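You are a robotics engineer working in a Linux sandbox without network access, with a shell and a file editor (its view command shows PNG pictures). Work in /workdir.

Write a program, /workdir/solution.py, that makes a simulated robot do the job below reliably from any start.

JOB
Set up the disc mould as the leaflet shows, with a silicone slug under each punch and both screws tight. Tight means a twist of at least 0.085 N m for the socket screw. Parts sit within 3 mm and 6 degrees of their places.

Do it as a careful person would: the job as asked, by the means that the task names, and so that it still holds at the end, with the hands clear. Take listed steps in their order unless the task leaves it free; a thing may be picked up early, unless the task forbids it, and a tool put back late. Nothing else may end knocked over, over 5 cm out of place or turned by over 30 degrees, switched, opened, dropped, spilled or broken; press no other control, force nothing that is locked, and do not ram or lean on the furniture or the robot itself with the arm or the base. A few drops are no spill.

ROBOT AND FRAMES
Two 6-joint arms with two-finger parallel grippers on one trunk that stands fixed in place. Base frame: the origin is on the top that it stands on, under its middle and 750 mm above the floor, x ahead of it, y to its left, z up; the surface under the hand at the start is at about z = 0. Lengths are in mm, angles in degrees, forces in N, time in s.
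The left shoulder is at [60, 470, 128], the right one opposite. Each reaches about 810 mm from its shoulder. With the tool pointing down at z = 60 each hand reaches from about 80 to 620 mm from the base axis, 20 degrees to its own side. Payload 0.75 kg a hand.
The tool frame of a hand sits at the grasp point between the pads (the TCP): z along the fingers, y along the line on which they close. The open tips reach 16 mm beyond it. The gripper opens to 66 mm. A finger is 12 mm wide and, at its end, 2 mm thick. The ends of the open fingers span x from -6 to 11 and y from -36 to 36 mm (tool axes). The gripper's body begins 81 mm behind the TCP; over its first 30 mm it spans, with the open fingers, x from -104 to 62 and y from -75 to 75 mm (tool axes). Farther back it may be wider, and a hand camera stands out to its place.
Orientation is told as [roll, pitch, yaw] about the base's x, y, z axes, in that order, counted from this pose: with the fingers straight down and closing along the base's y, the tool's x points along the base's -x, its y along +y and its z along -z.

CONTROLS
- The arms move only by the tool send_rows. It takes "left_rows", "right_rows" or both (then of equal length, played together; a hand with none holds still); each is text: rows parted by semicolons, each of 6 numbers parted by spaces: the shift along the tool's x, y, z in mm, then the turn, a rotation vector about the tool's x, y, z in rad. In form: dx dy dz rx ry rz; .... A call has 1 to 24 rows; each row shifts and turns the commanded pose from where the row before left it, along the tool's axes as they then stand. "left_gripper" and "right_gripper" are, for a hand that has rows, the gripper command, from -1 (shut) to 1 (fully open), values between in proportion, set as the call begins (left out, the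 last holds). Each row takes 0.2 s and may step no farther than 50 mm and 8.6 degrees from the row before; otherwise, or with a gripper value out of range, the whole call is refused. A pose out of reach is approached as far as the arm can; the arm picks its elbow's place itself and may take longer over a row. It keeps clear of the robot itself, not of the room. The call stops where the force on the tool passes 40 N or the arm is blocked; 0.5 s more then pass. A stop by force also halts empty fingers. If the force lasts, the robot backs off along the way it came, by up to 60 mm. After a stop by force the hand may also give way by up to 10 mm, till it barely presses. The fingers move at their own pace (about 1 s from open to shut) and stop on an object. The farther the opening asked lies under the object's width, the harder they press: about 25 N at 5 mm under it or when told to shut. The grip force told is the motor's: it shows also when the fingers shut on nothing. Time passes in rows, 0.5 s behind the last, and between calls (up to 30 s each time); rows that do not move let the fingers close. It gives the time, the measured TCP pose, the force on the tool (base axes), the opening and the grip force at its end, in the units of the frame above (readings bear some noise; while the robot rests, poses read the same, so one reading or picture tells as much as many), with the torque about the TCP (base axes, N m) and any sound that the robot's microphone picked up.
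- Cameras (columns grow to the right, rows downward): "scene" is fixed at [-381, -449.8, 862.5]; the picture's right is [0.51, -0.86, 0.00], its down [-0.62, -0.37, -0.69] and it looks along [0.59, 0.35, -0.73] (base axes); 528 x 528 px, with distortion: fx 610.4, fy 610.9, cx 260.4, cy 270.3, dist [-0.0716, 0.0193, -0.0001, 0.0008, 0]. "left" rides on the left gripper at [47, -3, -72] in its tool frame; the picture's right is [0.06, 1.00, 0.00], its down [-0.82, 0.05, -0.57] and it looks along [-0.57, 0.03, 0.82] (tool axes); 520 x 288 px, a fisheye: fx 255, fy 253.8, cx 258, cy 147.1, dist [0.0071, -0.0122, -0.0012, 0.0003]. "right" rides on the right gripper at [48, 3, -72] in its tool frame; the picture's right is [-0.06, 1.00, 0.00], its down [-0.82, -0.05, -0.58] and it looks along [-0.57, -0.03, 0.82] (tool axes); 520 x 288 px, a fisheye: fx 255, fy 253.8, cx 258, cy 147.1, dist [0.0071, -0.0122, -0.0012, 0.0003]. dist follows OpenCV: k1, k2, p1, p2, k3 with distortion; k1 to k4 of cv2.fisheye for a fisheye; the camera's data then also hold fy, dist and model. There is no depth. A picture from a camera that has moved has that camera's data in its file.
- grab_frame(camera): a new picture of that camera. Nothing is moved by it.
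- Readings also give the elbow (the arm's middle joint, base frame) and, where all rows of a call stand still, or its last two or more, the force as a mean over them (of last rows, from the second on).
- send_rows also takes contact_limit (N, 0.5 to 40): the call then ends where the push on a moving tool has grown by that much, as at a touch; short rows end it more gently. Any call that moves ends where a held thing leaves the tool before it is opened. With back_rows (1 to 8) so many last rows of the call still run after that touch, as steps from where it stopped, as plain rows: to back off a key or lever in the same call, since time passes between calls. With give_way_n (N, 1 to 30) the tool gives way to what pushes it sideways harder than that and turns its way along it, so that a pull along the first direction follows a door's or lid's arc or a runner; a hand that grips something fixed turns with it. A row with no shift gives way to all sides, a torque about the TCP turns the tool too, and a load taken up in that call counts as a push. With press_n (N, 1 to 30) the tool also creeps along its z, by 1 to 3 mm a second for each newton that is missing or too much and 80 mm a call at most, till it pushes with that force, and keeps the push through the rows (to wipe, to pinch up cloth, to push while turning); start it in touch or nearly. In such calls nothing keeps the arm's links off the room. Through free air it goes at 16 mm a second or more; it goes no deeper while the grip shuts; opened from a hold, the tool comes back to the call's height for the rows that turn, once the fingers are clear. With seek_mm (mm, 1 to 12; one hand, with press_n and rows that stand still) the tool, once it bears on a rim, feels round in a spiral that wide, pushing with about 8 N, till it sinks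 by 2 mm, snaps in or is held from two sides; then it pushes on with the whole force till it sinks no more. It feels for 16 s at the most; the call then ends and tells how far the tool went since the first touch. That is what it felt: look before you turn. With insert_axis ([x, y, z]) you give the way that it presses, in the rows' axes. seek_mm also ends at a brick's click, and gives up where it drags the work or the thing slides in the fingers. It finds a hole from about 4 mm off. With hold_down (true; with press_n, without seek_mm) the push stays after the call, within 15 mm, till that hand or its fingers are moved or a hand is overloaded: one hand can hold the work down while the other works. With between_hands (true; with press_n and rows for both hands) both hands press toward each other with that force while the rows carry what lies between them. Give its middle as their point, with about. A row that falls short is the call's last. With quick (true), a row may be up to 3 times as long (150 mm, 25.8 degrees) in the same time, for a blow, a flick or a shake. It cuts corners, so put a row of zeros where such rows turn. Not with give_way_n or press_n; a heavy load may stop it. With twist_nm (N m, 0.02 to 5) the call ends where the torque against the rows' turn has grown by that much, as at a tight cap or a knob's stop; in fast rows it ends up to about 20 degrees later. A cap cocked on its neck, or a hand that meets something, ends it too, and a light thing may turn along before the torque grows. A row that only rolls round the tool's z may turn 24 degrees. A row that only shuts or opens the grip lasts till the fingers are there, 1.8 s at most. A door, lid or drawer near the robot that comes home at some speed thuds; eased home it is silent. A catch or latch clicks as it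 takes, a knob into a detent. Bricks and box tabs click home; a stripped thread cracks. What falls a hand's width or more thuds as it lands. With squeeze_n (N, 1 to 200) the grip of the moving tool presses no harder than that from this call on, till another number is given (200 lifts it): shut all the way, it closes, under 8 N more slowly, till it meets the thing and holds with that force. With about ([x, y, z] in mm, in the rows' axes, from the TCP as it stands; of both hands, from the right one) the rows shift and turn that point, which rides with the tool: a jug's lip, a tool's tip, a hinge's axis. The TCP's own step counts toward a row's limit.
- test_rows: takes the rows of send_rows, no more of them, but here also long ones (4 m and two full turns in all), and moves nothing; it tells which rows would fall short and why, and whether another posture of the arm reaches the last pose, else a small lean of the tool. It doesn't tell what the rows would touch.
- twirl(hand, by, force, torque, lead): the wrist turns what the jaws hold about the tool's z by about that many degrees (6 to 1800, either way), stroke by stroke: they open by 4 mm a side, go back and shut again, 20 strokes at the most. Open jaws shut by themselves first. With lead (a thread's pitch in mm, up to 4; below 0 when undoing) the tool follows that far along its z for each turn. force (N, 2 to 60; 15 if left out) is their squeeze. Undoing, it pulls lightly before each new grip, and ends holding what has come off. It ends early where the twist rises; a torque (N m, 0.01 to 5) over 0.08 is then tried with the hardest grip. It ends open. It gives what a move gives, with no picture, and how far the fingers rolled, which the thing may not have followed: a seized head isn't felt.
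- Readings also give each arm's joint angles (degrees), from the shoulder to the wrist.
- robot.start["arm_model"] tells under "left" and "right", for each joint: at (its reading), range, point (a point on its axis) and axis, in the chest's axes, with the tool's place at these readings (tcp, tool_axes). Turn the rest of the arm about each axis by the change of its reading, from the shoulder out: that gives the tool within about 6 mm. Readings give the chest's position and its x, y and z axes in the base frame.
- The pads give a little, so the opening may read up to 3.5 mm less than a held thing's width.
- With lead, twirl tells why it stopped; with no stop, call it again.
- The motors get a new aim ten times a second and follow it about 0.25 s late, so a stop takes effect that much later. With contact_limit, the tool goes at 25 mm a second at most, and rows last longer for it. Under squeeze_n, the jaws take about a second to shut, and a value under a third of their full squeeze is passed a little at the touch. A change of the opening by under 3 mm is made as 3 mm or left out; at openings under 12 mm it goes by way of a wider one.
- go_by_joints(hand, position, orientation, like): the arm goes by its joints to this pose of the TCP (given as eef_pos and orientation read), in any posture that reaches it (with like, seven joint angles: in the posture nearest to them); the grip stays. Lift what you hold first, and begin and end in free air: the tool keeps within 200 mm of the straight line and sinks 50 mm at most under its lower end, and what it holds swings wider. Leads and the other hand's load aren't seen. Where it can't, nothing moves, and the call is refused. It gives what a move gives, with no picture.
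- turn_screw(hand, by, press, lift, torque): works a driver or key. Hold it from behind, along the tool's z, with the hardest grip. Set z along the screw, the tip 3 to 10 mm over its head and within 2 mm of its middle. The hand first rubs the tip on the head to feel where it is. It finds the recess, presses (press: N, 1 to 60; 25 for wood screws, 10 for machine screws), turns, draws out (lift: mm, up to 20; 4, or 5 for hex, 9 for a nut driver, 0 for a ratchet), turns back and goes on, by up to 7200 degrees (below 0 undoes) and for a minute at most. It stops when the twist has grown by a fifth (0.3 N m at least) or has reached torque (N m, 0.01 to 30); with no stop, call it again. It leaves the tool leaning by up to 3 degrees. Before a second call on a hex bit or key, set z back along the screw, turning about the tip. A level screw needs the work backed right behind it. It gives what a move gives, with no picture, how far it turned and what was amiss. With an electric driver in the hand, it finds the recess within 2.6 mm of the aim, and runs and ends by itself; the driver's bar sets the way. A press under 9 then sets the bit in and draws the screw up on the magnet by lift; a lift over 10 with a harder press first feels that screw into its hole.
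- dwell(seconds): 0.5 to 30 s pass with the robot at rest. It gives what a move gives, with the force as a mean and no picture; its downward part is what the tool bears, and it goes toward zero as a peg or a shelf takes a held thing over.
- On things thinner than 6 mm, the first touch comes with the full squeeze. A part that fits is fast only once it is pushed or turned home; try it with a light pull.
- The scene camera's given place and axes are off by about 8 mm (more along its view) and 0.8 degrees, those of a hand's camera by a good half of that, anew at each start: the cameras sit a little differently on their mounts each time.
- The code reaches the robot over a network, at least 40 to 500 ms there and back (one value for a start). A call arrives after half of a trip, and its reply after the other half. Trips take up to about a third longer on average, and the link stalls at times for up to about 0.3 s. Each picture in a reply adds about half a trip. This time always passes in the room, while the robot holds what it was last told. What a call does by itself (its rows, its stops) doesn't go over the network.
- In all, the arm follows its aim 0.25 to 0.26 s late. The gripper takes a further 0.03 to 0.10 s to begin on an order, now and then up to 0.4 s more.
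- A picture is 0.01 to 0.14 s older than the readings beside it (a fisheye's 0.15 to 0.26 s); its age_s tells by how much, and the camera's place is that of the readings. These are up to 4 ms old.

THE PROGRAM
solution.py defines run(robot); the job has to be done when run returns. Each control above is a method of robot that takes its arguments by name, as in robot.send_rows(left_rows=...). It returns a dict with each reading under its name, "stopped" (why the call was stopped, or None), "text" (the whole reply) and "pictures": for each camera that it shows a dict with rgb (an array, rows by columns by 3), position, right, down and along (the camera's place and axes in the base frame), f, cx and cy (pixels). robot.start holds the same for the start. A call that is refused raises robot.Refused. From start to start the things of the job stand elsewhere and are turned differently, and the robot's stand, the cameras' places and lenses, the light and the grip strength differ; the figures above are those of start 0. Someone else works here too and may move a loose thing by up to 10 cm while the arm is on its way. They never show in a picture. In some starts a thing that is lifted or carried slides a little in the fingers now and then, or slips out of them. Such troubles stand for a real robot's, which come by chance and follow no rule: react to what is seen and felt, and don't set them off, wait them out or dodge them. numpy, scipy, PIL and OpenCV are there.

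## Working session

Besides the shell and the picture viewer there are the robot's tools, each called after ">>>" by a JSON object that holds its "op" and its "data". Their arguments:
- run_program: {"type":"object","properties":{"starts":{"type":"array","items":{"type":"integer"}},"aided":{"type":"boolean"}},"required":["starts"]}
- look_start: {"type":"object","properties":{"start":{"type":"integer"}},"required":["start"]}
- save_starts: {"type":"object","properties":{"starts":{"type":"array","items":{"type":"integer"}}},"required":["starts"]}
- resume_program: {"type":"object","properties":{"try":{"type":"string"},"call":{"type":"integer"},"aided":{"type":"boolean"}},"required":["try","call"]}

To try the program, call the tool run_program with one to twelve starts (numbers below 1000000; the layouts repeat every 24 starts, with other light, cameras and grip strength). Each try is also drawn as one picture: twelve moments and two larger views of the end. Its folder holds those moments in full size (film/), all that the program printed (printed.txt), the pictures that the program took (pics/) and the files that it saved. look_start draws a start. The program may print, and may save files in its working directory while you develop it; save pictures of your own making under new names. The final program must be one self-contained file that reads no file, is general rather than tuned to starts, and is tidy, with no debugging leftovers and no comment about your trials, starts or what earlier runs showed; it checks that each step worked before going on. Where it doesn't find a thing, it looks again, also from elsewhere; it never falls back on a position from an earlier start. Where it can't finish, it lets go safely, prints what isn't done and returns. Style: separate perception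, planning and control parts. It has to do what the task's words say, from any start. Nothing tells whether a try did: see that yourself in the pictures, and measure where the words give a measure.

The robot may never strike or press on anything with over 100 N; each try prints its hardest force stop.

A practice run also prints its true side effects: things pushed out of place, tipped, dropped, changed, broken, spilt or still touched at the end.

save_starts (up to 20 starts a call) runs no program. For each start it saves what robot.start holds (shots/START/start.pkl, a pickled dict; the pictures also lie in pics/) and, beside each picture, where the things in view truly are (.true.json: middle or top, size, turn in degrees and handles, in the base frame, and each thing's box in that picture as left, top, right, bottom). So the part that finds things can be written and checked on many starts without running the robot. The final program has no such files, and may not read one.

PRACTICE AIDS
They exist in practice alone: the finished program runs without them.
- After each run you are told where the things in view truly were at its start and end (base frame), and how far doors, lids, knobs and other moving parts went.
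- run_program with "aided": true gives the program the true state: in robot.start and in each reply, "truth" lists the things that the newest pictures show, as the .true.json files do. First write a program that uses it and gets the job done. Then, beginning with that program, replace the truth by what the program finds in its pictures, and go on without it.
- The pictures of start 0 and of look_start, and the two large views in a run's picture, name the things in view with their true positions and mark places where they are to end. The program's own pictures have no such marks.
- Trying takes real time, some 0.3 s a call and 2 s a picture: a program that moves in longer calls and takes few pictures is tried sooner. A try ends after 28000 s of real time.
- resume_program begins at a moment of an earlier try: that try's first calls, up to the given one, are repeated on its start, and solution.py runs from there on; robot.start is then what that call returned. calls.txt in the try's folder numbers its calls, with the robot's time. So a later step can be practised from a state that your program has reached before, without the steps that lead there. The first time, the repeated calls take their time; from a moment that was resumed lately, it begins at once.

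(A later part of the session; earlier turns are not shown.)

```bash
cd /workdir && python tmp/fin.py 037; for s in 53 56 62; do echo "--- $s"; grep -n "play\|centred\|TROUBLE" runs/037_start$s/notes.txt | cut -c1-220 | head -40; done
```

```text
start53 pre (-3.0 0.0) y0 ret (-1.0 0.0) y0 pil (-1.0 0.0 t3) (-1.0 0.0 t3) z pu41 pu41 pu41 in10 in10 in10 pi10 pi10 pl68 pl28 sl30 sl30 sl30 sc20 th9
start54 pre (0.8 0.7) y-1 ret (0.6 -0.2) y0 pil (-0.0 0.8 t1) (0.3 -1.0 t0) z pu41 pu41 pu41 in10 in10 in10 pi10 pi10 pl68 pl28 sl30 sl30 sl30 sc20 th10
start55 pre (0.3 0.2) y0 ret (0.3 0.2) y0 pil (-0.1 -0.3 t0) (-0.1 0.2 t0) z pu41 pu41 pu41 in10 in10 in10 pi10 pi10 pl68 pl28 sl30 sl30 sl30 sc20 sc20 th9
start56 pre (-3.0 -0.5) y0 ret (0.0 0.4) y0 pil (-1.6 -0.1 t2) (-1.4 0.1 t3) z pu41 pu41 pu41 in10 in10 in10 pi10 pi10 pl68 pl28 sl30 sl30 sl30 sc20 sc20 th10
start57 pre (-0.8 1.0) y-1 ret (-0.2 0.2) y-1 pil (-0.2 0.4 t0) (-0.2 -0.0 t0) z pu41 pu41 pu41 in10 in10 in10 pi10 pi10 pl68 pl28 sl30 sl30 sl30 sc20 th10
start58 pre (-1.1 1.1) y0 ret (-0.0 0.2) y1 pil (-0.1 -0.6 t0) (-0.0 0.9 t0) (-2.1 1.7 t1) z pu41 pu41 pu41 in10 in10 in10 pi10 pi50 pi10 pl68 pl28 sl30 sl30 sl30 sc20 th10
start59 pre (-1.0 0.5) y0 ret (-0.0 0.6) y0 pil (-0.5 0.2 t0) (0.5 1.0 t0) z pu41 pu41 pu41 in10 in10 in10 pi10 pi10 pl68 pl28 sl30 sl30 sl30 sc20 th9
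start60 pre (-0.1 -1.0) y0 ret (-0.1 -1.0) y0 pil (-0.3 -1.1 t0) (0.0 -0.9 t0) z pu41 pu41 pu41 in10 in10 in10 pi10 pi10 pl68 pl28 sl30 sl30 sl30 sc20 th9
start61 pre (0.8 0.5) y0 ret (-0.1 0.1) y0 pil (-0.0 -0.5 t0) (0.3 -0.3 t0) z pu41 pu41 pu41 in10 in10 in10 pi10 pi10 pl68 pl28 sl30 sl30 sl30 sc20 sc20 th9
start62 pre (-3.1 0.4) y0 ret (-0.0 0.9) y0 pil (-0.8 0.8 t3) (-1.3 0.3 t3) z pu41 pu41 pu41 in10 in10 in10 pi10 pi10 pl68 pl28 sl30 sl30 sl30 sc20 sc20 th9 th50
start63 pre (1.0 0.6) y0 ret (-0.0 0.6) y0 pil (0.5 0.2 t0) (-0.5 -0.1 t0) z pu41 pu41 pu41 in10 in10 in10 pi10 pi10 pl68 pl28 sl30 sl30 sl30 sc20 th9
start64 pre (-0.2 0.3) y0 ret (0.8 0.1) y0 pil (0.1 0.5 t0) (0.4 -1.0 t0) z pu41 pu41 pu41 in10 in10 in10 pi10 pi10 pl68 pl28 sl30 sl30 sl30 sc20 sc20 th9
--- 53
45: 132 TROUBLE Trouble the left arm was stopped in row 5 (left hand): the held thing left the tool; the commanded pose is now the measured one
139: 319      centred [-0.22  0.88  4.06]
173: 402      centred [-0.44  0.39  4.03]
175: 413      centred [-0.47 -0.5   4.8 ]
405: 933 TROUBLE Askew this grasp of the punch does not suit its seat
459:1029      centred [-0.09  0.18 18.1 ]
461:1036      centred [ 0.27  0.26 17.99]
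475:1066 TROUBLE Trouble the pillar is not home
499:1100      centred [ 0.24  0.58 13.49]
501:1113      centred [ 0.9   0.71 12.17]
515:1137 TROUBLE Trouble the pillar is not home
536:1168      centred [ 0.85  0.34 19.36]
538:1187      centred [ 0.27  0.79 19.25]
552:1217 TROUBLE Trouble the pillar is not home
573:1252      centred [-0.24 -0.28 17.95]
575:1265      centred [ 0.08 -0.32 18.09]
589:1296 TROUBLE Trouble the pillar is not home
616:1329      centred [ 0.2  -0.63 19.57]
618:1342      centred [-0.04  0.31 19.24]
632:1368 TROUBLE Trouble the pillar is not home
659:1408      centred [ 0.84 -0.18 18.67]
661:1426      centred [-0.19 -0.34 21.13]
675:1453 TROUBLE Trouble the pillar is not home
697:1485      centred [-0.22  0.4  13.75]
699:1500      centred [-0.4   0.11 14.86]
713:1528 TROUBLE Trouble the pillar is not home
750:1580      centred [-0.22  1.66 21.82]
752:1595      centred [ 0.05 -0.86 22.7 ]
764:1612 TROUBLE Trouble the pillar is not home
815:1720      centred [ 0.14  0.34 18.85]
817:1729      centred [ 0.53 -0.18 16.72]
831:1756 TROUBLE Trouble the pillar is not home
855:1795      centred [ 0.8   0.21 19.15]
857:1811      centred [-0.12 -0.68 17.83]
871:1841 TROUBLE Trouble the pillar is not home
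897:1879      centred [ 0.66 -0.01 10.44]
899:1893      centred [-0.73 -0.46 12.97]
913:1921 TROUBLE Trouble the pillar is not home
938:1955      centred [ 0.79 -0.15 18.2 ]
940:1972      centred [ 0.52  0.16 19.46]
--- 56
56: 219 TROUBLE Absent the insert is not where it was
174: 416      centred [0.42 1.   6.59]
176: 431      centred [-0.18  1.5   1.48]
217: 521      centred [0.82 2.19 3.33]
219: 534      centred [0.66 0.99 7.51]
577:1273      centred [ 0.01 -0.55  2.77]
580:1282   play 0.83 0.33 0.90 53 [ 4.4   1.58 -0.2  -0.    0.01 -0.63] [0.01 0.42]
585:1309      centred [ 0.67 -1.03  3.76]
586:1317   play 0.86 0.31 0.92 53 [ 2.1   0.22 -0.15 -0.    0.01 -0.83] [-2.03 -0.51]
591:1350      centred [ 0.69 -2.75  5.44]
592:1358   play 0.90 0.30 0.87 53 [ 3.07  1.14 -0.23 -0.    0.01 -0.88] [-1.03 -0.55]
597:1390      centred [ 0.69 -1.17  5.2 ]
598:1398   play 0.91 0.30 0.88 53 [ 3.01  1.   -0.22 -0.    0.01 -0.91] [-1.03 -0.55]
603:1430      centred [ 0.93 -1.41  5.41]
604:1433 TROUBLE Trouble the press plate lies off its place
611:1446   play 0.89 0.30 0.92 53 [ 3.01  0.65 -0.16 -0.    0.01 -0.78] [-2.03 -0.51]
616:1476      centred [ 0.63 -0.79  4.08]
617:1484   play 0.89 0.29 0.90 53 [ 2.09  0.59 -0.19 -0.    0.01 -0.98] [-3.03 -0.48]
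622:1515      centred [ 0.79 -2.79  3.1 ]
623:1523   play 0.91 0.30 0.89 53 [ 3.78  1.01 -0.21 -0.    0.01 -0.92] [-1.03 -0.55]
628:1558      centred [ 1.09 -2.23  3.8 ]
629:1566   play 0.91 0.29 0.90 53 [ 2.03  0.76 -0.2  -0.    0.01 -0.99] [-3.03 -0.48]
--- 62
90: 199 TROUBLE Trouble the left arm was stopped in row 5 (left hand): the held thing left the tool; the commanded pose is now the measured one
121: 271 TROUBLE Trouble the left arm was stopped in row 5 (left hand): the held thing left the tool; the commanded pose is now the measured one
130: 303 TROUBLE Trouble the left arm was stopped in row 7 (left hand): the held thing left the tool; the commanded pose is now the measured one
176: 403      centred [-0.58 -0.14  4.02]
178: 420      centred [-0.67 -0.15  5.59]
331: 914 TROUBLE Askew this grasp of the slug does not suit its seat
521:1220      centred [-0.58  0.69  3.89]
524:1229   play 0.90 0.21 0.97 59 [ 3.41  0.48 -0.08 -0.    0.   -0.2 ] [-1.    1.05]
529:1249      centred [-0.09 -0.46  3.93]
530:1257   play 0.90 0.18 0.97 61 [ 1.26  0.12 -0.12 -0.    0.   -0.34] [-3.13  0.37]
```

```bash
cd /workdir && grep -n "play\|centred" runs/037_start*/notes.txt | grep -v "start53\|start56\|start62" | cut -c1-200 | head -70
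```

```text
runs/037_start54/notes.txt:128: 275      centred [0.57 0.86 6.  ]
runs/037_start54/notes.txt:473:1061      centred [1.04 0.03 3.63]
runs/037_start54/notes.txt:476:1070   play 0.97 0.18 0.98 64 [-0.04  1.17 -0.05 -0.    0.   -0.16] [0.84 0.72]
runs/037_start55/notes.txt:157: 305      centred [-0.44 -0.95  4.68]
runs/037_start55/notes.txt:159: 320      centred [-0.67 -0.19  4.55]
runs/037_start55/notes.txt:194: 407      centred [ 0.58 -0.88  4.29]
runs/037_start55/notes.txt:532:1240      centred [-0.2   0.15  6.74]
runs/037_start55/notes.txt:535:1249   play 0.88 0.43 0.93 51 [ 0.49  0.16 -0.03 -0.    0.    0.2 ] [0.34 0.2 ]
runs/037_start57/notes.txt:470:1028      centred [-0.48  0.03  2.03]
runs/037_start57/notes.txt:473:1037   play 0.87 0.45 0.94 51 [-0.38  0.45 -0.05 -0.    0.   -0.31] [-0.76  1.04]
runs/037_start58/notes.txt:181: 396      centred [0.37 0.61 4.38]
runs/037_start58/notes.txt:183: 409      centred [ 0.1  -0.31  6.17]
runs/037_start58/notes.txt:495:1083      centred [0.85 0.27 4.13]
runs/037_start58/notes.txt:498:1092   play 0.90 0.48 0.91 52 [-0.61  0.11  0.01 -0.   -0.    0.01] [-1.11  1.09]
runs/037_start59/notes.txt:177: 363      centred [-0.63  0.27  2.91]
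runs/037_start59/notes.txt:179: 374      centred [0.74 0.02 3.5 ]
runs/037_start59/notes.txt:532:1182      centred [0.16 0.22 2.14]
runs/037_start59/notes.txt:535:1191   play 0.96 0.33 0.94 54 [-0.75  0.69 -0.01 -0.    0.   -0.05] [-1.03  0.55]
runs/037_start60/notes.txt:135: 286      centred [-0.16  0.13  6.45]
runs/037_start60/notes.txt:137: 302      centred [ 0.27 -0.05  2.62]
runs/037_start60/notes.txt:492:1093      centred [-0.38  0.63  0.84]
runs/037_start60/notes.txt:495:1102   play 0.90 0.36 0.96 52 [-0.43  0.23 -0.01  0.    0.   -0.27] [-0.13 -0.96]
runs/037_start61/notes.txt:139: 282      centred [0.42 0.29 3.75]
runs/037_start61/notes.txt:172: 377      centred [ 0.55 -0.87  4.3 ]
runs/037_start61/notes.txt:174: 390      centred [ 0.5  -0.19  4.52]
runs/037_start61/notes.txt:494:1337      centred [ 0.85 -0.85  5.6 ]
runs/037_start61/notes.txt:497:1346   play 0.87 0.36 0.94 51 [ 0.92  1.33  0.04 -0.   -0.   -0.07] [0.42 1.41]
runs/037_start61/notes.txt:502:1369      centred [ 0.28 -0.35  2.05]
runs/037_start61/notes.txt:503:1377   play 0.87 0.37 0.93 52 [ 0.76  0.67  0.02  0.   -0.    0.05] [0.83 0.5 ]
runs/037_start63/notes.txt:218: 380      centred [0.05 0.09 2.53]
runs/037_start63/notes.txt:253: 469      centred [-0.59 -1.08  4.17]
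runs/037_start63/notes.txt:631:1277      centred [ 0.12 -0.34  2.89]
runs/037_start63/notes.txt:634:1286   play 0.88 0.27 0.95 52 [ 0.86  1.22 -0.    0.   -0.   -0.2 ] [0.97 0.62]
runs/037_start64/notes.txt:140: 288      centred [-0.16  0.08  2.79]
runs/037_start64/notes.txt:520:1210      centred [-0.46  0.28  2.33]
runs/037_start64/notes.txt:523:1219   play 0.88 0.17 0.97 59 [ 3.07  0.3  -0.09 -0.    0.   -0.33] [-1.14  0.52]
runs/037_start64/notes.txt:528:1249      centred [ 0.6  -1.8   4.31]
runs/037_start64/notes.txt:529:1257   play 0.98 0.15 0.98 59 [ 0.08  0.29 -0.03 -0.    0.    0.08] [-0.16  0.33]
```

```bash
cd /workdir && cat src/26_bench.py
```

```text
# ======================================================================================================
# Perception: what lies where
# ======================================================================================================

HELD_SPREAD = spread((0.7, 0.3, 0.5), (0.8, 2.0, 1))
SLID_SPREAD = spread((3.0, 0.5, 4.0), (2, 8, 3))
SLIDES = [step_pose((x, 0, z, 0, np.radians(pivot), 0)) for x in (-4, 0, 4) for z in (-3, 0, 3, 7) for pivot in (-10, 0, 10)]


@dataclass(eq=False)
class Holder(Thing):
    """The mould or the rack, with what stands in it. Members are in its frame, and the first is its own body."""
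    members: list

    @property
    def whole(self):
        return Stack(tuple(self.members))


@dataclass(eq=False)
class Held(Thing):
    """A thing in the tool's frame. Fits start from its anchor, so that their errors do not add up."""
    width: float

    def __post_init__(self):
        self.anchor = self.as_grasped = self.pose


def upright(matrix, level=None):
    return flat_pose(*matrix[:2, 3], yaw_of(matrix), matrix[2, 3] if level is None else level)


def within(picture, camera, thing):
    """The share of a thing's top that lies in the picture, and not too far off."""
    points = carry(inv(camera) @ thing.pose, thing.shape.face())
    return np.mean(picture.shows(picture.project(points)) & (norm(points, axis=1) < 420))


def shows_ring_in_bore(picture, camera_insert, radius, height):
    """How clearly a picture shows a ring that lies down in an insert's bore, from 0 to 1."""
    eye, (points, tangents) = inv(camera_insert)[:3, 3], ring(0, 0, height, radius, 48)
    at_mouth = points + (eye - points) * (INSERT.height - height) / (eye[2] - height)
    seen = (norm(at_mouth[:, :2], axis=1) < INSERT.bore - 1) & picture.shows(picture.project(carry(camera_insert, points)))
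    if seen.sum() < 8:
        return 0.0
    pixels, normals = pixels_and_normals(picture, camera_insert, points[seen], tangents[seen])
    offsets, strength = picture.edges_across(pixels, normals, 3)
    return (strength * np.exp(-0.5 * offsets ** 2)).max(1).mean()


class Bench:
    """The things on the bench, as the pictures have shown them."""

    def __init__(self, calibration):
        self.calibration = calibration
        self.mould = self.rack = self.leaflet = None
        self.keys = []
        self.slots = [Thing(shape, pose((x, 0, z))) for shape, x, z in RACK_SLOTS]
        self.racked = [Thing(RACK, pose()), *self.slots]
        self.loose = []
        self.mirages = []
        self.searched = defaultdict(list)
        self.missed_at = None

    def things(self, without=None):
        """Everything that is known, in the base frame."""
        joined = [Thing(member.shape, holder.pose @ member.pose) for holder in (self.mould, self.rack) if holder
                  for member in holder.members if without not in (holder, member)]
        return joined + [thing for thing in (*self.loose, self.leaflet) if thing and thing is not without]

    def blockers(self, camera, without=None):
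        return [thing.seen_from(camera) for thing in (*self.things(without), *MAST)]

    def pose_of(self, part):
        return at_rest(part.shape, self.rack.pose @ part.pose if part in self.racked else part.pose)

    def spares(self, shape):
        return [part for part in self.loose + (self.racked if self.rack else []) if part.shape is shape]

    def forget(self, part):
        for known in (self.racked, self.loose):
            if part in known:
                known.remove(part)

    def refute(self, part):
        """Forgets a part that a close look has not borne out. What is refuted twice is not believed again."""
        self.mirages.append(Thing(part.shape, self.pose_of(part)))
        self.missed_at = self.mirages[-1].middle
        self.forget(part)

    def is_mirage(self, thing):
        return sum(old.shape is thing.shape and old.fallen == thing.fallen and norm(old.middle - thing.middle) < 10
                   for old in self.mirages) > 1

    def fits_of(self, thing, pictures):
        """For each picture that should show a thing, its fit there."""
        pairs = []
        for picture in pictures:
            camera = self.calibration.camera(picture)
            if within(picture, camera, thing) > 0.4:
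                blockers = self.blockers(camera, thing)
                fit = fit_resting(picture, camera, thing, spread((4, 4, 2), (0.6, 0.6, 2)), star(4, 3),
                                  COARSE[1:], blockers, thing.whole if isinstance(thing, Holder) else None)
                if not looks_like(picture, thing.shape, fit.pose, blockers):
                    fit.score = min(fit.score, 0.3)
                pairs += [(picture, fit)] * bool(fit.seen > 0.3)
        return pairs

    def candidates(self, shape, pictures, least_support=0.04):
        """Unknown things of one shape that stand on the mat, those that most pictures agree on first."""
        found, others = [], [*self.things(), *MAST]
        for picture in pictures:
            camera = self.calibration.camera(picture)
            for fit in find_loose(picture, camera, shape, others):
                seen = on_bench(shape, camera @ fit.pose)
                found += ([Holder(RACK, seen @ flat_pose(0, 0, half), self.racked) for half in (0, 180)] if shape is RACK
                          else [Thing(shape, seen)])
        distinct = [a for k, a in enumerate(found) if not self.is_mirage(a)
                    and not any(norm(pose_gap(a.pose, b.pose) * (1, 1, 1, 9, 9, 9)) < 5 for b in found[:k])]
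        support = {thing: sum(fit.seen ** 2 * (fit.score - 0.5) for _, fit in self.fits_of(thing, pictures))
                   for thing in distinct}
        ranked = []
        for thing in sorted(distinct, key=lambda thing: -support[thing]):
            apart = max(18, shape.height / 2)
            if support[thing] > least_support and all(norm(thing.middle - other.middle) > apart for other in ranked):
                ranked.append(thing)
        note('cands', shape.name, [(t.middle[:2].round().tolist(), round(tilt_of(t.pose)), round(yaw_of(t.pose)), round(float(support[t]), 2)) for t in ranked])  #DEV
        return ranked

    def learn_from(self, thing, pictures):
        """Calibrates the arms on a flat thing."""
        for picture, fit in self.fits_of(thing, pictures):
            if fit.score > (0.6 if thing is self.rack else 0.75) and fit.seen > 0.45:
                self.calibration.add(picture, fit, thing)

    def find_mould(self, pictures):
        """Finds the bolster with arms that are not calibrated yet, and takes a first calibration from it."""
        sightings = [(picture, fit) for picture in pictures
                     for fit in find_loose(picture, self.calibration.camera(picture), BOLSTER, list(MAST), rough=True)]
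        sightings.sort(key=lambda pair: -pair[1].seen * (pair[1].score - 0.65))
        mould, chosen = None, {}
        for picture, fit in sightings:
            seen = upright(self.calibration.camera(picture) @ fit.pose, 0.0)
            note('bolster', picture.side, '%.2f %.2f' % (fit.score, fit.seen), seen[:2, 3], round(yaw_of(seen)))  #DEV
            mould = mould or Holder(BOLSTER, seen, [Thing(BOLSTER, pose())])
            if abs(wrap(yaw_of(seen) - yaw_of(mould.pose))) < 15 and norm(seen[:3, 3] - mould.place) < 70:
                chosen.setdefault(picture.side, (picture, fit))
        if len(chosen) < len(self.calibration.arms):
            return False
        self.mould = mould
        for picture, fit in chosen.values():
            self.calibration.add(picture, fit, mould)
        return True

    def find_mould_again(self, pictures):
        """Finds the mould, with all that is in it, by its uppermost plate."""
        plate = [member for member in self.mould.members if isinstance(member.shape, Block)][-1]
        best = (0.08, None)
        for picture in pictures:
            camera = self.calibration.camera(picture)
            for guess in Overhead(picture, camera, plate.place[2] + plate.shape.height, 2.5).matches(plate.shape, 2):
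                for half in (0, 180):
                    fit = fit_shape(picture, self.mould.whole, inv(camera) @ guess @ flat_pose(0, 0, half) @ inv(plate.pose),
                                    spread((4, 4, 2), (0.6, 0.6, 3)), COARSE[1:])
                    best = max(best, (fit.seen * (fit.score - 0.6), camera @ fit.pose), key=first_of)
        if best[1] is not None:
            self.mould.pose = upright(best[1], 0.0)
        return best[1] is not None

    def find_leaflet(self, pictures):
        self.leaflet = None
        self.leaflet = fit_leaflet(np.vstack([paper_rim(p, self.calibration.camera(p), self.things()) for p in pictures]))

    def find_rack(self, pictures):
        """Looks for the rack, unless the pictures bear out its known place or do not show that."""
        if self.rack is None or max((fit.score for _, fit in self.fits_of(self.rack, pictures)), default=1) < 0.55:
            self.rack = None
            self.rack = next(iter(self.candidates(RACK, pictures)), None)

    def find_in_rack(self, shape, pictures):
        """Looks into the rack's slots for this shape that are thought to be empty."""
        self.find_rack(pictures)
        for slot in self.slots:
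            if self.rack and slot.shape is shape and slot not in self.racked:
                self.racked.append(slot)
                part = Thing(shape, self.pose_of(slot))
                seen = [self.see_spare(picture, slot) is not None for picture in pictures
                        if within(picture, self.calibration.camera(picture), part) > 0.9]
                if self.is_mirage(part) or sum(seen) <= len(seen) / 2:
                    self.racked.remove(slot)

    def find_spares(self, shape, count, pictures, **options):
        """Makes up the known parts of a shape to this count, as far as the pictures show more."""
        missing = count - len(self.spares(shape))
        if missing > 0:
            self.loose += self.candidates(shape, pictures, **options)[:missing]

    def views(self, pictures, more):
        """Pictures as views of the base frame, in which the known things and some more are blockers."""
        cameras = [self.calibration.camera(picture) for picture in pictures]
        return [View(picture, camera, self.blockers(camera) + [thing.seen_from(camera) for thing in more])
                for picture, camera in zip(pictures, cameras)]

    def suspects(self, shape, pictures):
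        """Places at which a part of this shape may have come to rest, those that were searched least often first."""
        more = [*self.keys, *ARM_FEET.values()]
        views = self.views(pictures, more)
        middle = np.mean([view.camera[:2, 3] for view in views], axis=0)
        places = [thing.middle for thing in self.candidates(shape, pictures, 0.2)]
        places += Search(views, shape, [*self.things(), *MAST, *more]).places(
            np.maximum(middle - 330, BENCH_LOW), np.minimum(middle + 330, BENCH_HIGH), 8)
        note('suspects', shape.name, np.round(places).tolist())  #DEV
        return sorted(places, key=lambda place: sum(norm((place - old)[:2]) < 45 for old in self.searched[shape]))

    def find_near(self, shape, place, pictures):
        """Looks for an unknown part of this shape, in any pose, in close pictures of a place."""
        self.searched[shape].append(place)
        keys = self.keys if shape is SCREW else []
        part = len(pictures) > 1 and find_astray(self.views(pictures, keys), shape, place, [*self.things(), *MAST, *keys])
        note('near', shape.name, place.round(), len(pictures), part and (part.middle, round(tilt_of(part.pose))))  #DEV
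        if part and not self.is_mirage(part):
            self.loose.append(part)

    def find_key(self, pictures):
        self.keys = [Thing(KEY_ROOM, stand.pose) for stand in self.candidates(KEY_STAND, pictures)[:1]]

    def see_holder(self, picture, holder, blockers=(), guess=None):
        """The pose at which a picture shows the mould or the rack; None if it is not near its place.

        Its known place follows if it has been pushed.
        """
        camera = self.calibration.camera(picture)
        guess = inv(camera) @ (holder.pose if guess is None else guess)
        fit = fit_around(picture, holder.whole, guess, spread((2, 2, 2.5), (0.35, 0.35, 0.5)),
                         [pose(UP * z) for z in (0, -3, 3)], COARSE[2:], blockers)
        if fit.score < 0.6 and fit.seen > 0.12:
            fit = fit_around(picture, holder.whole, guess, spread((5, 5, 2.5), (0.35, 0.35, 2.5)), star(7), COARSE, blockers)
        note('  group %s %.2f %.2f' % (holder.shape.name, fit.score, fit.seen), step_of(inv(guess) @ fit.pose) * DEG)  #DEV
        if fit.score < 0.55 or fit.seen < 0.12:
            return None
        seen = camera @ fit.pose
        if norm(pose_gap(seen, holder.pose) * (1, 1, 0, 0, 0, 80)) > 2.5:
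            holder.pose = upright(seen, 0.0)
        return seen

    def see_member(self, picture, mould, member, blockers=(), rise=0.0, tilt=0.05):
        """The fit, in the mould's frame, of a part that is in it. It may stand higher by up to rise, and tilt so much."""
        camera_mould = inv(self.calibration.camera(picture)) @ mould
        others = [*blockers, *(Thing(m.shape, camera_mould @ m.pose) for m in self.mould.members if m is not member)]
        aside = max(0.4, 0.3 * tilt)
        covariance = spread((aside, aside, 0.2 + rise / 3), (tilt, tilt, 0.5))
        leans = [pose()] + [pose(rotation=turn(axis)) for axis in ring(0, 0, 0, np.radians(1.8 * tilt), 5)[0] if tilt > 1]
        offsets = [pose(UP * z) @ lean for z in np.arange(0, rise + 1, 3) for lean in leans]
        fit = fit_around(picture, member.shape, camera_mould @ member.pose, covariance, offsets, FINE[1:], others)
        if rise and not has_its_colour(picture, member.shape, fit.pose, others):
            fit.score = min(fit.score, 0.3)
        fit.pose = inv(camera_mould) @ fit.pose
        return fit

    def see_cocked(self, sightings, member, rise):
        """The pose, in the mould's frame, of a part that may sit high or cocked; None unless the pictures agree on one.

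        Sightings are pictures with the mould's pose in each.
        """
        cameras = [inv(mould) @ self.calibration.camera(picture) for picture, mould in sightings]
        views = [View(picture, camera, [other.seen_from(camera) for other in self.mould.members])
                 for (picture, _), camera in zip(sightings, cameras)]
        guesses = [self.see_member(picture, mould, member, rise=rise, tilt=5.0) for picture, mould in sightings]
        fits = [fit_views(views, member.shape, guess.pose, spread(1.5, 4)) for guess in guesses if guess.score > 0.65]
        note('  cocked', [(round(float(f.score), 2), round(float(f.seen), 2), (pose_gap(f.pose, member.pose) * DEG).round(1).tolist()) for f in guesses + fits])  #DEV
        best = max(fits, key=lambda fit: fit.score, default=Fit(member.pose))
        return best.pose if best.score > (0.68 if member.shape is SLUG else 0.52) and best.seen > 0.4 else None

    def see_play(self, picture, plate):
        """The pose, in the mould's frame, of the plate that lies on top of it; None unless it and the bolster are seen."""
        guess = inv(self.calibration.camera(picture)) @ self.mould.pose @ plate.pose
        top = fit_around(picture, plate.shape, guess, spread((3, 3, 2.5), (0.2, 0.2, 1)), star(3), COARSE[2:])
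        under = top.pose @ inv(plate.pose)
        blockers = [Thing(member.shape, under @ member.pose) for member in (plate, *self.mould.members[1:])]
        base = fit_around(picture, BOLSTER, under, spread((3, 3, 0.3), (0.05, 0.05, 1)), star(3), FINE, blockers)
        note('  play %.2f %.2f %.2f %d' % (top.score, top.seen, base.score, base.points), pose_gap(inv(base.pose) @ top.pose, plate.pose) * DEG, true_play())  #DEV
        return inv(base.pose) @ top.pose if min(top.score, base.score) > 0.7 and base.points > 20 else None

    def see_slug(self, picture, mould, slug):
        """Above zero if a picture shows the top of a slug down in its insert, below zero if it shows the bare bottom."""
        insert = min((m for m in self.mould.members if m.shape is INSERT), key=lambda m: norm(m.place - slug.place))
        camera_insert = inv(self.calibration.camera(picture)) @ mould @ self.see_member(picture, mould, insert).pose
        eye = inv(camera_insert)[:3, 3] - UP * INSERT.height
        if norm(eye[:2]) > 0.5 * eye[2]:
            return 0.0
        return (shows_ring_in_bore(picture, camera_insert, SLUG_TOP_RADIUS, BORE_BOTTOM + SLUG_THICKNESS)
                - shows_ring_in_bore(picture, camera_insert, INSERT.bore, BORE_BOTTOM))

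    def see_mould_with(self, picture, member):
        """The mould's pose in a picture, whether this part is in it or not; None if it is not near its place."""
        filled = self.see_holder(picture, Holder(BOLSTER, self.mould.pose, self.mould.members + [member]))
        return self.see_holder(picture, self.mould) if filled is None else filled

    def judge(self, picture, mould, member, expected):
        """1 if a picture shows a part at home in the mould, -1 if it shows that it is not, and else 0."""
        if member.shape is SLUG:
            evidence = self.see_slug(picture, mould, member)
            note('  judge slug %.2f' % evidence)  #DEV
            return int(evidence > 0.1) - int(evidence < -0.15)
        fit = self.see_member(picture, mould, member, rise=5.0, tilt=2.0 if member.shape is THERMOMETER else 0.5)
        off = abs(fit.pose[2, 3] - member.place[2])
        note('  judge %.2f %.2f' % (fit.score, fit.seen), pose_gap(fit.pose, member.pose) * DEG)  #DEV
        if fit.seen < 0.25:
            return 0
        return int(fit.score > (0.55 if expected else 0.68) and off < 3) - int(fit.score < 0.52 or off > 4)

    def see_spare(self, picture, part, guess=None):
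        """Where a picture shows a part that is still to be set in; None if it is not near its place or the guess."""
        camera, reach = self.calibration.camera(picture), 6.0 if guess is None else 2.0
        if guess is None and part in self.racked:
            rack = self.see_holder(picture, self.rack)
            if rack is not None:
                guess, reach = at_rest(part.shape, rack @ part.pose), 2.0
        thing = Thing(part.shape, self.pose_of(part) if guess is None else guess)
        blockers, flat = self.blockers(camera, part), isinstance(part.shape, Block)
        fit = fit_resting(picture, camera, thing, spread((reach, reach, 2 if flat else 0.3), (0.3, 0.3, 3)), star(reach),
                          COARSE if reach > 3 else FINE, blockers)
        note('  spare %s %.2f %.2f' % (part.shape.name, fit.score, fit.seen), pose_gap(camera @ fit.pose, thing.pose) * DEG)  #DEV
        coloured = any(test(picture, part.shape, fit.pose, blockers) for test in (has_its_colour, is_not_mat))
        return at_rest(part.shape, camera @ fit.pose) if fit.score > 0.5 and coloured else None

    def see_held(self, picture, held):
        """Updates a held part's pose in the tool's frame. Returns the fit's score.

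        A part slides out of the fingers far more readily than into them, so it takes less to believe that, or that
        it has not slid after all.
        """
        mount = self.calibration.mount(picture.side)
        guess, pinch = inv(mount) @ held.anchor, inv(held.anchor) @ pose(PINCH)

        def merit(slid):
            outward = step_of(inv(guess @ pinch) @ slid.pose @ pinch)[2] > 2.2
            likely = outward or norm(pose_gap(mount @ slid.pose, held.as_grasped)[:3]) < 1.5
            return slid.score - (0.35 if not likely else 0.2 if held.shape is SLUG else 0.08)

        fit = fit_shape(picture, held.shape, guess, spread_in(pinch, HELD_SPREAD), FINE[1:])
        slid = max((fit_shape(picture, held.shape, guess, spread_in(pinch, SLID_SPREAD),
                              start=guess @ pinch @ slide @ inv(pinch)) for slide in SLIDES), key=merit)
        note('  held %.2f %.2f' % (fit.score, fit.seen), step_of(inv(pinch) @ inv(guess) @ fit.pose @ pinch) * DEG, 'slid %.2f' % slid.score, step_of(inv(pinch) @ inv(guess) @ slid.pose @ pinch) * DEG, picture.opening, 'ADOPT' * int(merit(slid) > fit.score))  #DEV
        if merit(slid) > fit.score:
            fit, held.anchor = slid, mount @ slid.pose
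        held.pose = mount @ fit.pose
        return fit.score
```

```bash
cd /workdir && cat src/20_picture.py; cat dev/off.py; cat tmp/v4.py
```

```text
# ======================================================================================================
# Perception: pictures, and shapes fitted to their edges
# ======================================================================================================

class Picture:
    """A picture of a hand camera, with the arm's joints and the fingers' opening at that moment."""

    def __init__(self, data, side, joints, opening):
        self.side, self.joints, self.opening = side, joints, opening
        self.focal = np.array([data["f"], data["fy"]])
        self.centre = np.array([data["cx"], data["cy"]])
        self.distortion = np.asarray(data["dist"], float)
        self.rgb = cv2.GaussianBlur(np.asarray(data["rgb"], np.float32), (0, 0), 0.7)
        rows, columns = self.rgb.shape[:2]
        self.lens = np.zeros((rows, columns), np.uint8)
        cv2.circle(self.lens, (columns // 2, rows // 2), columns // 2 - 4, 1, -1)
        self.lens[:3] = self.lens[-3:] = 0
        self.clear = self.lens

    def bend(self, angle):
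        k, square = self.distortion, angle ** 2
        return 1 + square * (k[0] + square * (k[1] + square * (k[2] + square * k[3])))

    def project(self, points):
        out = np.hypot(points[..., 0], points[..., 1]) + 1e-9
        angle = np.minimum(np.arctan2(out, points[..., 2]), 1.6)
        return self.centre + self.focal * points[..., :2] * (angle * self.bend(angle) / out)[..., None]

    def rays(self, pixels):
        flat = (pixels - self.centre) / self.focal
        bent = norm(flat, axis=-1, keepdims=True) + 1e-9
        angle = bent
        for _ in range(5):
            angle = bent / self.bend(angle)
        return np.concatenate([flat / bent * np.sin(angle), np.cos(angle)], axis=-1)

    def mask_fingers(self, tool_camera):
        covered = np.zeros_like(self.lens)
        rows, columns = covered.shape
        for outline, edge in zip(Fingers(self.opening).outlines(), (-40, columns + 40)):
            pixels = self.project(carry(inv(tool_camera), outline))
            knuckle = pixels[0, 1] - 14
            pixels = np.r_[pixels, [(edge, rows + 100), (edge, knuckle), (pixels[0, 0], knuckle)]]
            cv2.fillPoly(covered, [np.round(pixels).astype(np.int32)], 1)
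        self.clear = self.lens * (cv2.dilate(covered, np.ones((5, 5))) == 0)

    def shows(self, pixels):
        column, row = np.round(pixels[..., 0]).astype(int), np.round(pixels[..., 1]).astype(int)
        rows, columns = self.clear.shape
        return self.clear[np.clip(row, 0, rows - 1), np.clip(column, 0, columns - 1)] > 0

    def sample(self, pixels, image=None):
        """Values at pixels, which come as rows of points."""
        pixels = np.asarray(pixels, np.float32)
        return cv2.remap(self.rgb if image is None else image, pixels[..., 0], pixels[..., 1], cv2.INTER_CUBIC,
                         borderMode=cv2.BORDER_REPLICATE)

    def edges_across(self, pixels, normals, reach, keep=3):
        """Offsets along the normals, and strengths (0 to 1), of the strongest edges near each pixel."""
        offsets = np.arange(-np.ceil(reach) - 1, np.ceil(reach) + 1.01, 0.5)
        tangents = normals[:, ::-1] * (1, -1)
        profile = np.mean([self.sample((pixels + side * tangents)[:, None] + offsets[:, None] * normals[:, None])
                           for side in (-1, 0, 1)], axis=0)
        slope = norm(profile[:, 2:] - profile[:, :-2], axis=2)
        before, here, after = slope[:, :-2], slope[:, 1:-1], slope[:, 2:]
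        peaks = np.where((here > before) & (here >= after), here, 0)
        within = np.clip(0.5 * (before - after) / np.minimum(before - 2 * here + after, -1e-6), -0.5, 0.5)
        best = np.argsort(-peaks, axis=1)[:, :keep]
        strength = np.take_along_axis(peaks, best, 1) ** 2
        return offsets[2:-2][best] + 0.5 * np.take_along_axis(within, best, 1), strength / (strength + 7.0 ** 2)


@dataclass
class Fit:
    """A part's pose, how well its edges match and what share of them is seen.

    The information is that of a small step in the part's own frame.
    """
    pose: np.ndarray
    score: float = 0.0
    seen: float = 0.0
    information: np.ndarray = field(default_factory=lambda: np.zeros((6, 6)))
    points: int = 0

    @property
    def support(self):
        """How many more edge points match than would by chance."""
        return self.points * (self.score - 0.45)


def spread(shift, degrees):
    """The covariance of a small step, from standard deviations."""
    return np.diag(np.r_[np.broadcast_to(shift, 3), np.radians(np.broadcast_to(degrees, 3))] ** 2)


def adjoint(a_b):
    """Maps a small step in frame b to the same motion as a step in frame a."""
    rotation = a_b[:3, :3]
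    return np.block([[rotation, np.cross(a_b[:3, 3], rotation.T).T], [np.zeros((3, 3)), rotation]])


def spread_in(a_b, covariance):
    """A covariance given in frame b, seen in frame a."""
    return adjoint(a_b) @ covariance @ adjoint(a_b).T


def pixels_and_normals(picture, camera_part, points, tangents):
    pixels = picture.project(carry(camera_part, points))
    along = picture.project(carry(camera_part, points + 0.1 * tangents)) - pixels
    return pixels, along[:, ::-1] * (1, -1) / (norm(along, axis=1, keepdims=True) + 1e-12)


def visible_edges(picture, shape, camera_part, blockers):
    """The shape's edge points that the picture shows, their pixels and normals, and their share of all its edges."""
    points, tangents = shape.edges(inv(camera_part)[:3, 3])
    pixels, normals = pixels_and_normals(picture, camera_part, points, tangents)
    seen = picture.shows(pixels) & ~hidden_by(blockers, carry(camera_part, points), np.zeros(3))
    return points[seen], pixels[seen], normals[seen], seen.sum() / max(len(seen), 1)


COARSE = (7.0, 5.0, 3.5, 2.2, 1.4, 1.0, 0.8)
FINE = (3.0, 2.0, 1.3, 0.9, 0.8)


@dataclass
class View:
    """A picture with its camera's pose in some frame. Blockers are things in the camera's frame that hide edges."""
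    picture: Picture
    camera: np.ndarray
    blockers: list


class Edges:
    """The edges that a view shows within about a width, in pixels, of those of a shape at a pose."""

    NUDGES = np.array([0.01] * 3 + [1e-4] * 3)

    def __init__(self, view, shape, at, width):
        self.picture, self.frame, self.width = view.picture, inv(view.camera), width
        self.points, self.pixels, self.normals, self.seen = visible_edges(self.picture, shape, self.frame @ at, view.blockers)
        self.usable = len(self.points) >= 10
        if self.usable:
            self.offsets, self.strength = self.picture.edges_across(self.pixels, self.normals, max(3.0, 2 * width))
            self.slopes = np.stack([self.slide(at @ step_pose(step)) for step in np.diag(self.NUDGES)], 1) / self.NUDGES

    def slide(self, at):
        return ((self.picture.project(carry(self.frame @ at, self.points)) - self.pixels) * self.normals).sum(1)

    def pull(self, at):
        """The information and the pull that these edges have on a step from this pose."""
        misses = self.offsets - self.slide(at)[:, None]
        weights = self.strength * np.exp(-0.5 * (misses / self.width) ** 2)
        weights /= (weights.sum(1, keepdims=True) + 0.15) * (1.5 * self.width) ** 2
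        return self.slopes.T @ (self.slopes * weights.sum(1)[:, None]), self.slopes.T @ (weights * misses).sum(1)

    def matches(self, at):
        return (self.strength * np.exp(-0.5 * (self.offsets - self.slide(at)[:, None]) ** 2)).max(1)


def fit_views(views, shape, guess, covariance, widths=FINE, start=None):
    """Moves a shape from its guessed pose until its edges lie on those of the views, searching ever more narrowly.

    The covariance tells how far the guess may be off.
    """
    current, prior = guess if start is None else start, inv(covariance)
    for width in widths:
        found = [edges for edges in (Edges(view, shape, current, width) for view in views) if edges.usable]
        if not found:
            return Fit(current)
        for _ in range(3):
            information, pull = map(sum, zip(*(edges.pull(current) for edges in found)))
            pull = pull - prior @ step_of(inv(guess) @ current)
            current = current @ step_pose(np.linalg.solve(information + prior, pull))
    matches = np.hstack([edges.matches(current) for edges in found])
    return Fit(current, matches.mean(), sum(edges.seen for edges in found), information, len(matches))


def fit_shape(picture, shape, guess, covariance, widths=FINE, blockers=(), start=None):
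    """A fit to one picture, in its camera's frame."""
    return fit_views([View(picture, pose(), blockers)], shape, guess, covariance, widths, start)


def fit_around(picture, shape, guess, covariance, offsets, widths=FINE, blockers=()):
    """The best fit among those that start from these offsets of the guess, given in the part's frame."""
    fits = [fit_shape(picture, shape, guess, covariance, widths, blockers, guess @ offset) for offset in offsets]
    return max(fits, key=lambda fit: fit.score * min(fit.seen, 0.5))


def star(radius, count=6):
    """No shift, and shifts of this length in all level directions."""
    return [pose()] + [pose(shift) for shift in ring(0, 0, 0, radius, count)[0]]


def fit_resting(picture, camera, thing, covariance, offsets, widths, blockers, shape=None):
    """Fits a thing of the base frame. Covariance and offsets are given in level axes at its middle."""
    level = inv(thing.pose) @ pose(thing.middle)
    return fit_around(picture, shape or thing.shape, inv(camera) @ thing.pose, spread_in(level, covariance),
                      [level @ offset @ inv(level) for offset in offsets], widths, blockers)
"""offline helpers on top of the src modules"""
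import glob,pickle,sys,time
sys.path.insert(0,'/workdir/tmp')
from mont import mont
for f in sorted(glob.glob('/workdir/src/[0-4]*.py')): exec(compile(open(f).read(),f,'exec'))
np.set_printoptions(precision=2,suppress=True,linewidth=200)
def loadlog(run): return pickle.load(open(f'/workdir/runs/{run}/log.pkl','rb'))
def readpose(r,h): return pose(r[h+'_eef_pos'],Rotation.from_euler('xyz',r[h+'_orientation'],degrees=True).as_matrix()@TOOL_DOWN)
ARMS={h:Arm(h) for h in('left','right')}
def mkpic(e):
    h=e['h'];p=Picture(e['pic'],h,ARMS[h].joints(readpose(e['r'],h)),e['r'][h+'_finger_gap']);p.raw=e['pic']['rgb'];p.tag=e['tag'];return p
def nominal(d,h):
    p=d['start']['pictures'][h];return inv(readpose(d['start'],h))@pose(p['position'],Rotation.from_matrix(np.c_[p['right'],p['down'],p['along']]).as_matrix())
def canvas(p,s=2): return cv2.resize(p.raw[...,::-1].copy(),None,fx=s,fy=s,interpolation=cv2.INTER_CUBIC)
def dots(im,px,s=2,col=(0,255,255)):
    for u in px: cv2.circle(im,(int((u[0]+.5)*s),int((u[1]+.5)*s)),0 if s<4 else 1,col,-1)
    return im
def overlay(p,shape,cp,s=2,im=None,col=(0,255,255),blockers=()):
    return dots(canvas(p,s) if im is None else im,visible_edges(p,shape,cp,blockers)[1],s,col)
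def crop(p,cp,shape,half=45,s=4,draw=True,blockers=()):
    c=p.project(carry(cp,[[0,0,shape.height*.7]]))[0];im=overlay(p,shape,cp,s,blockers=blockers) if draw else canvas(p,s)
    return cv2.getRectSubPix(im,(2*half*s,2*half*s),(float(c[0]*s),float(c[1]*s)))
def alltruth(d):
    T={}
    for t in d['start']['truth']+[t for e in d['log'] for t in (e.get('truth') or [])]: T[(t['name'],tuple(t['centre']))]=t
    return list(T.values())
def tpose(t): return flat_pose(t['centre'][0],t['centre'][1],t['yaw'],t['foot_top_z'][0])
def loadrun(run):
    d=loadlog(run);cal=Calibration(ARMS)
    if 'cal' in d: cal.errors,cal.mounts=d['cal']
    pics=[mkpic(e) for e in d['log'] if e['kind']=='pic']
    for p,e in zip(pics,[e for e in d['log'] if e['kind']=='pic']):
        p.n=e.get('n');p.truth=e.get('truth')
        if p.side in cal.mounts:p.mask_fingers(cal.mount(p.side))
    return d,cal,pics
def load6(run):
    d=loadlog(run);cal=Calibration(ARMS);c,lm=pickle.load(open(f'/workdir/tmp/cal_{run}.pkl','rb'))
    for h in c:cal.errors[h],cal.mounts[h]=c[h]
    pics=[mkpic(e) for e in d['log'] if e['kind']=='pic']
    for p in pics:p.mask_fingers(cal.mount(p.side))
    return d,cal,pics,lm
def rect(p,C,o,ax,ay,xr,yr,s=2,grid=50):
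    X,Y=np.meshgrid(np.arange(xr[0],xr[1],1/s),np.arange(yr[1],yr[0],-1/s));W=np.array(o)+X[...,None]*np.array(ax)+Y[...,None]*np.array(ay)
    px=p.project(carry(inv(C),W));im=cv2.remap(p.raw[...,::-1].copy(),px[...,0].astype('f'),px[...,1].astype('f'),1)
    if grid:
        for x in range(-1000,1000,grid):
            for y in range(-1000,1000,grid):
                u,v=int((x-xr[0])*s),int((yr[1]-y)*s)
                if 0<=u<im.shape[1] and 0<=v<im.shape[0]:cv2.circle(im,(u,v),2 if x and y else 3,(0,255,255) if x and y else (0,0,255),-1)
    return im
# usage: v4.py RUN:a-b,... whole pictures, 3 a row
exec(open('/workdir/dev/off.py').read())
ims=[];cache={}
for a in sys.argv[1].split(','):
    r,n=a.split(':');lo,hi=(map(int,n.split('-')) if '-' in n else (int(n),int(n)))
    if r not in cache: cache[r]=loadrun(r)
    for p in cache[r][2]:
        if lo<=p.n<=hi:
            im=canvas(p,1);cv2.putText(im,'%s:%d'%(r[9:],p.n),(5,20),0,.6,(0,255,255),2);ims.append(im)
while len(ims)%3: ims.append(ims[0]*0)
cv2.imwrite('/workdir/tmp/v.png',np.vstack([np.hstack(ims[i:i+3]) for i in range(0,len(ims),3)]));print(len(ims))
```

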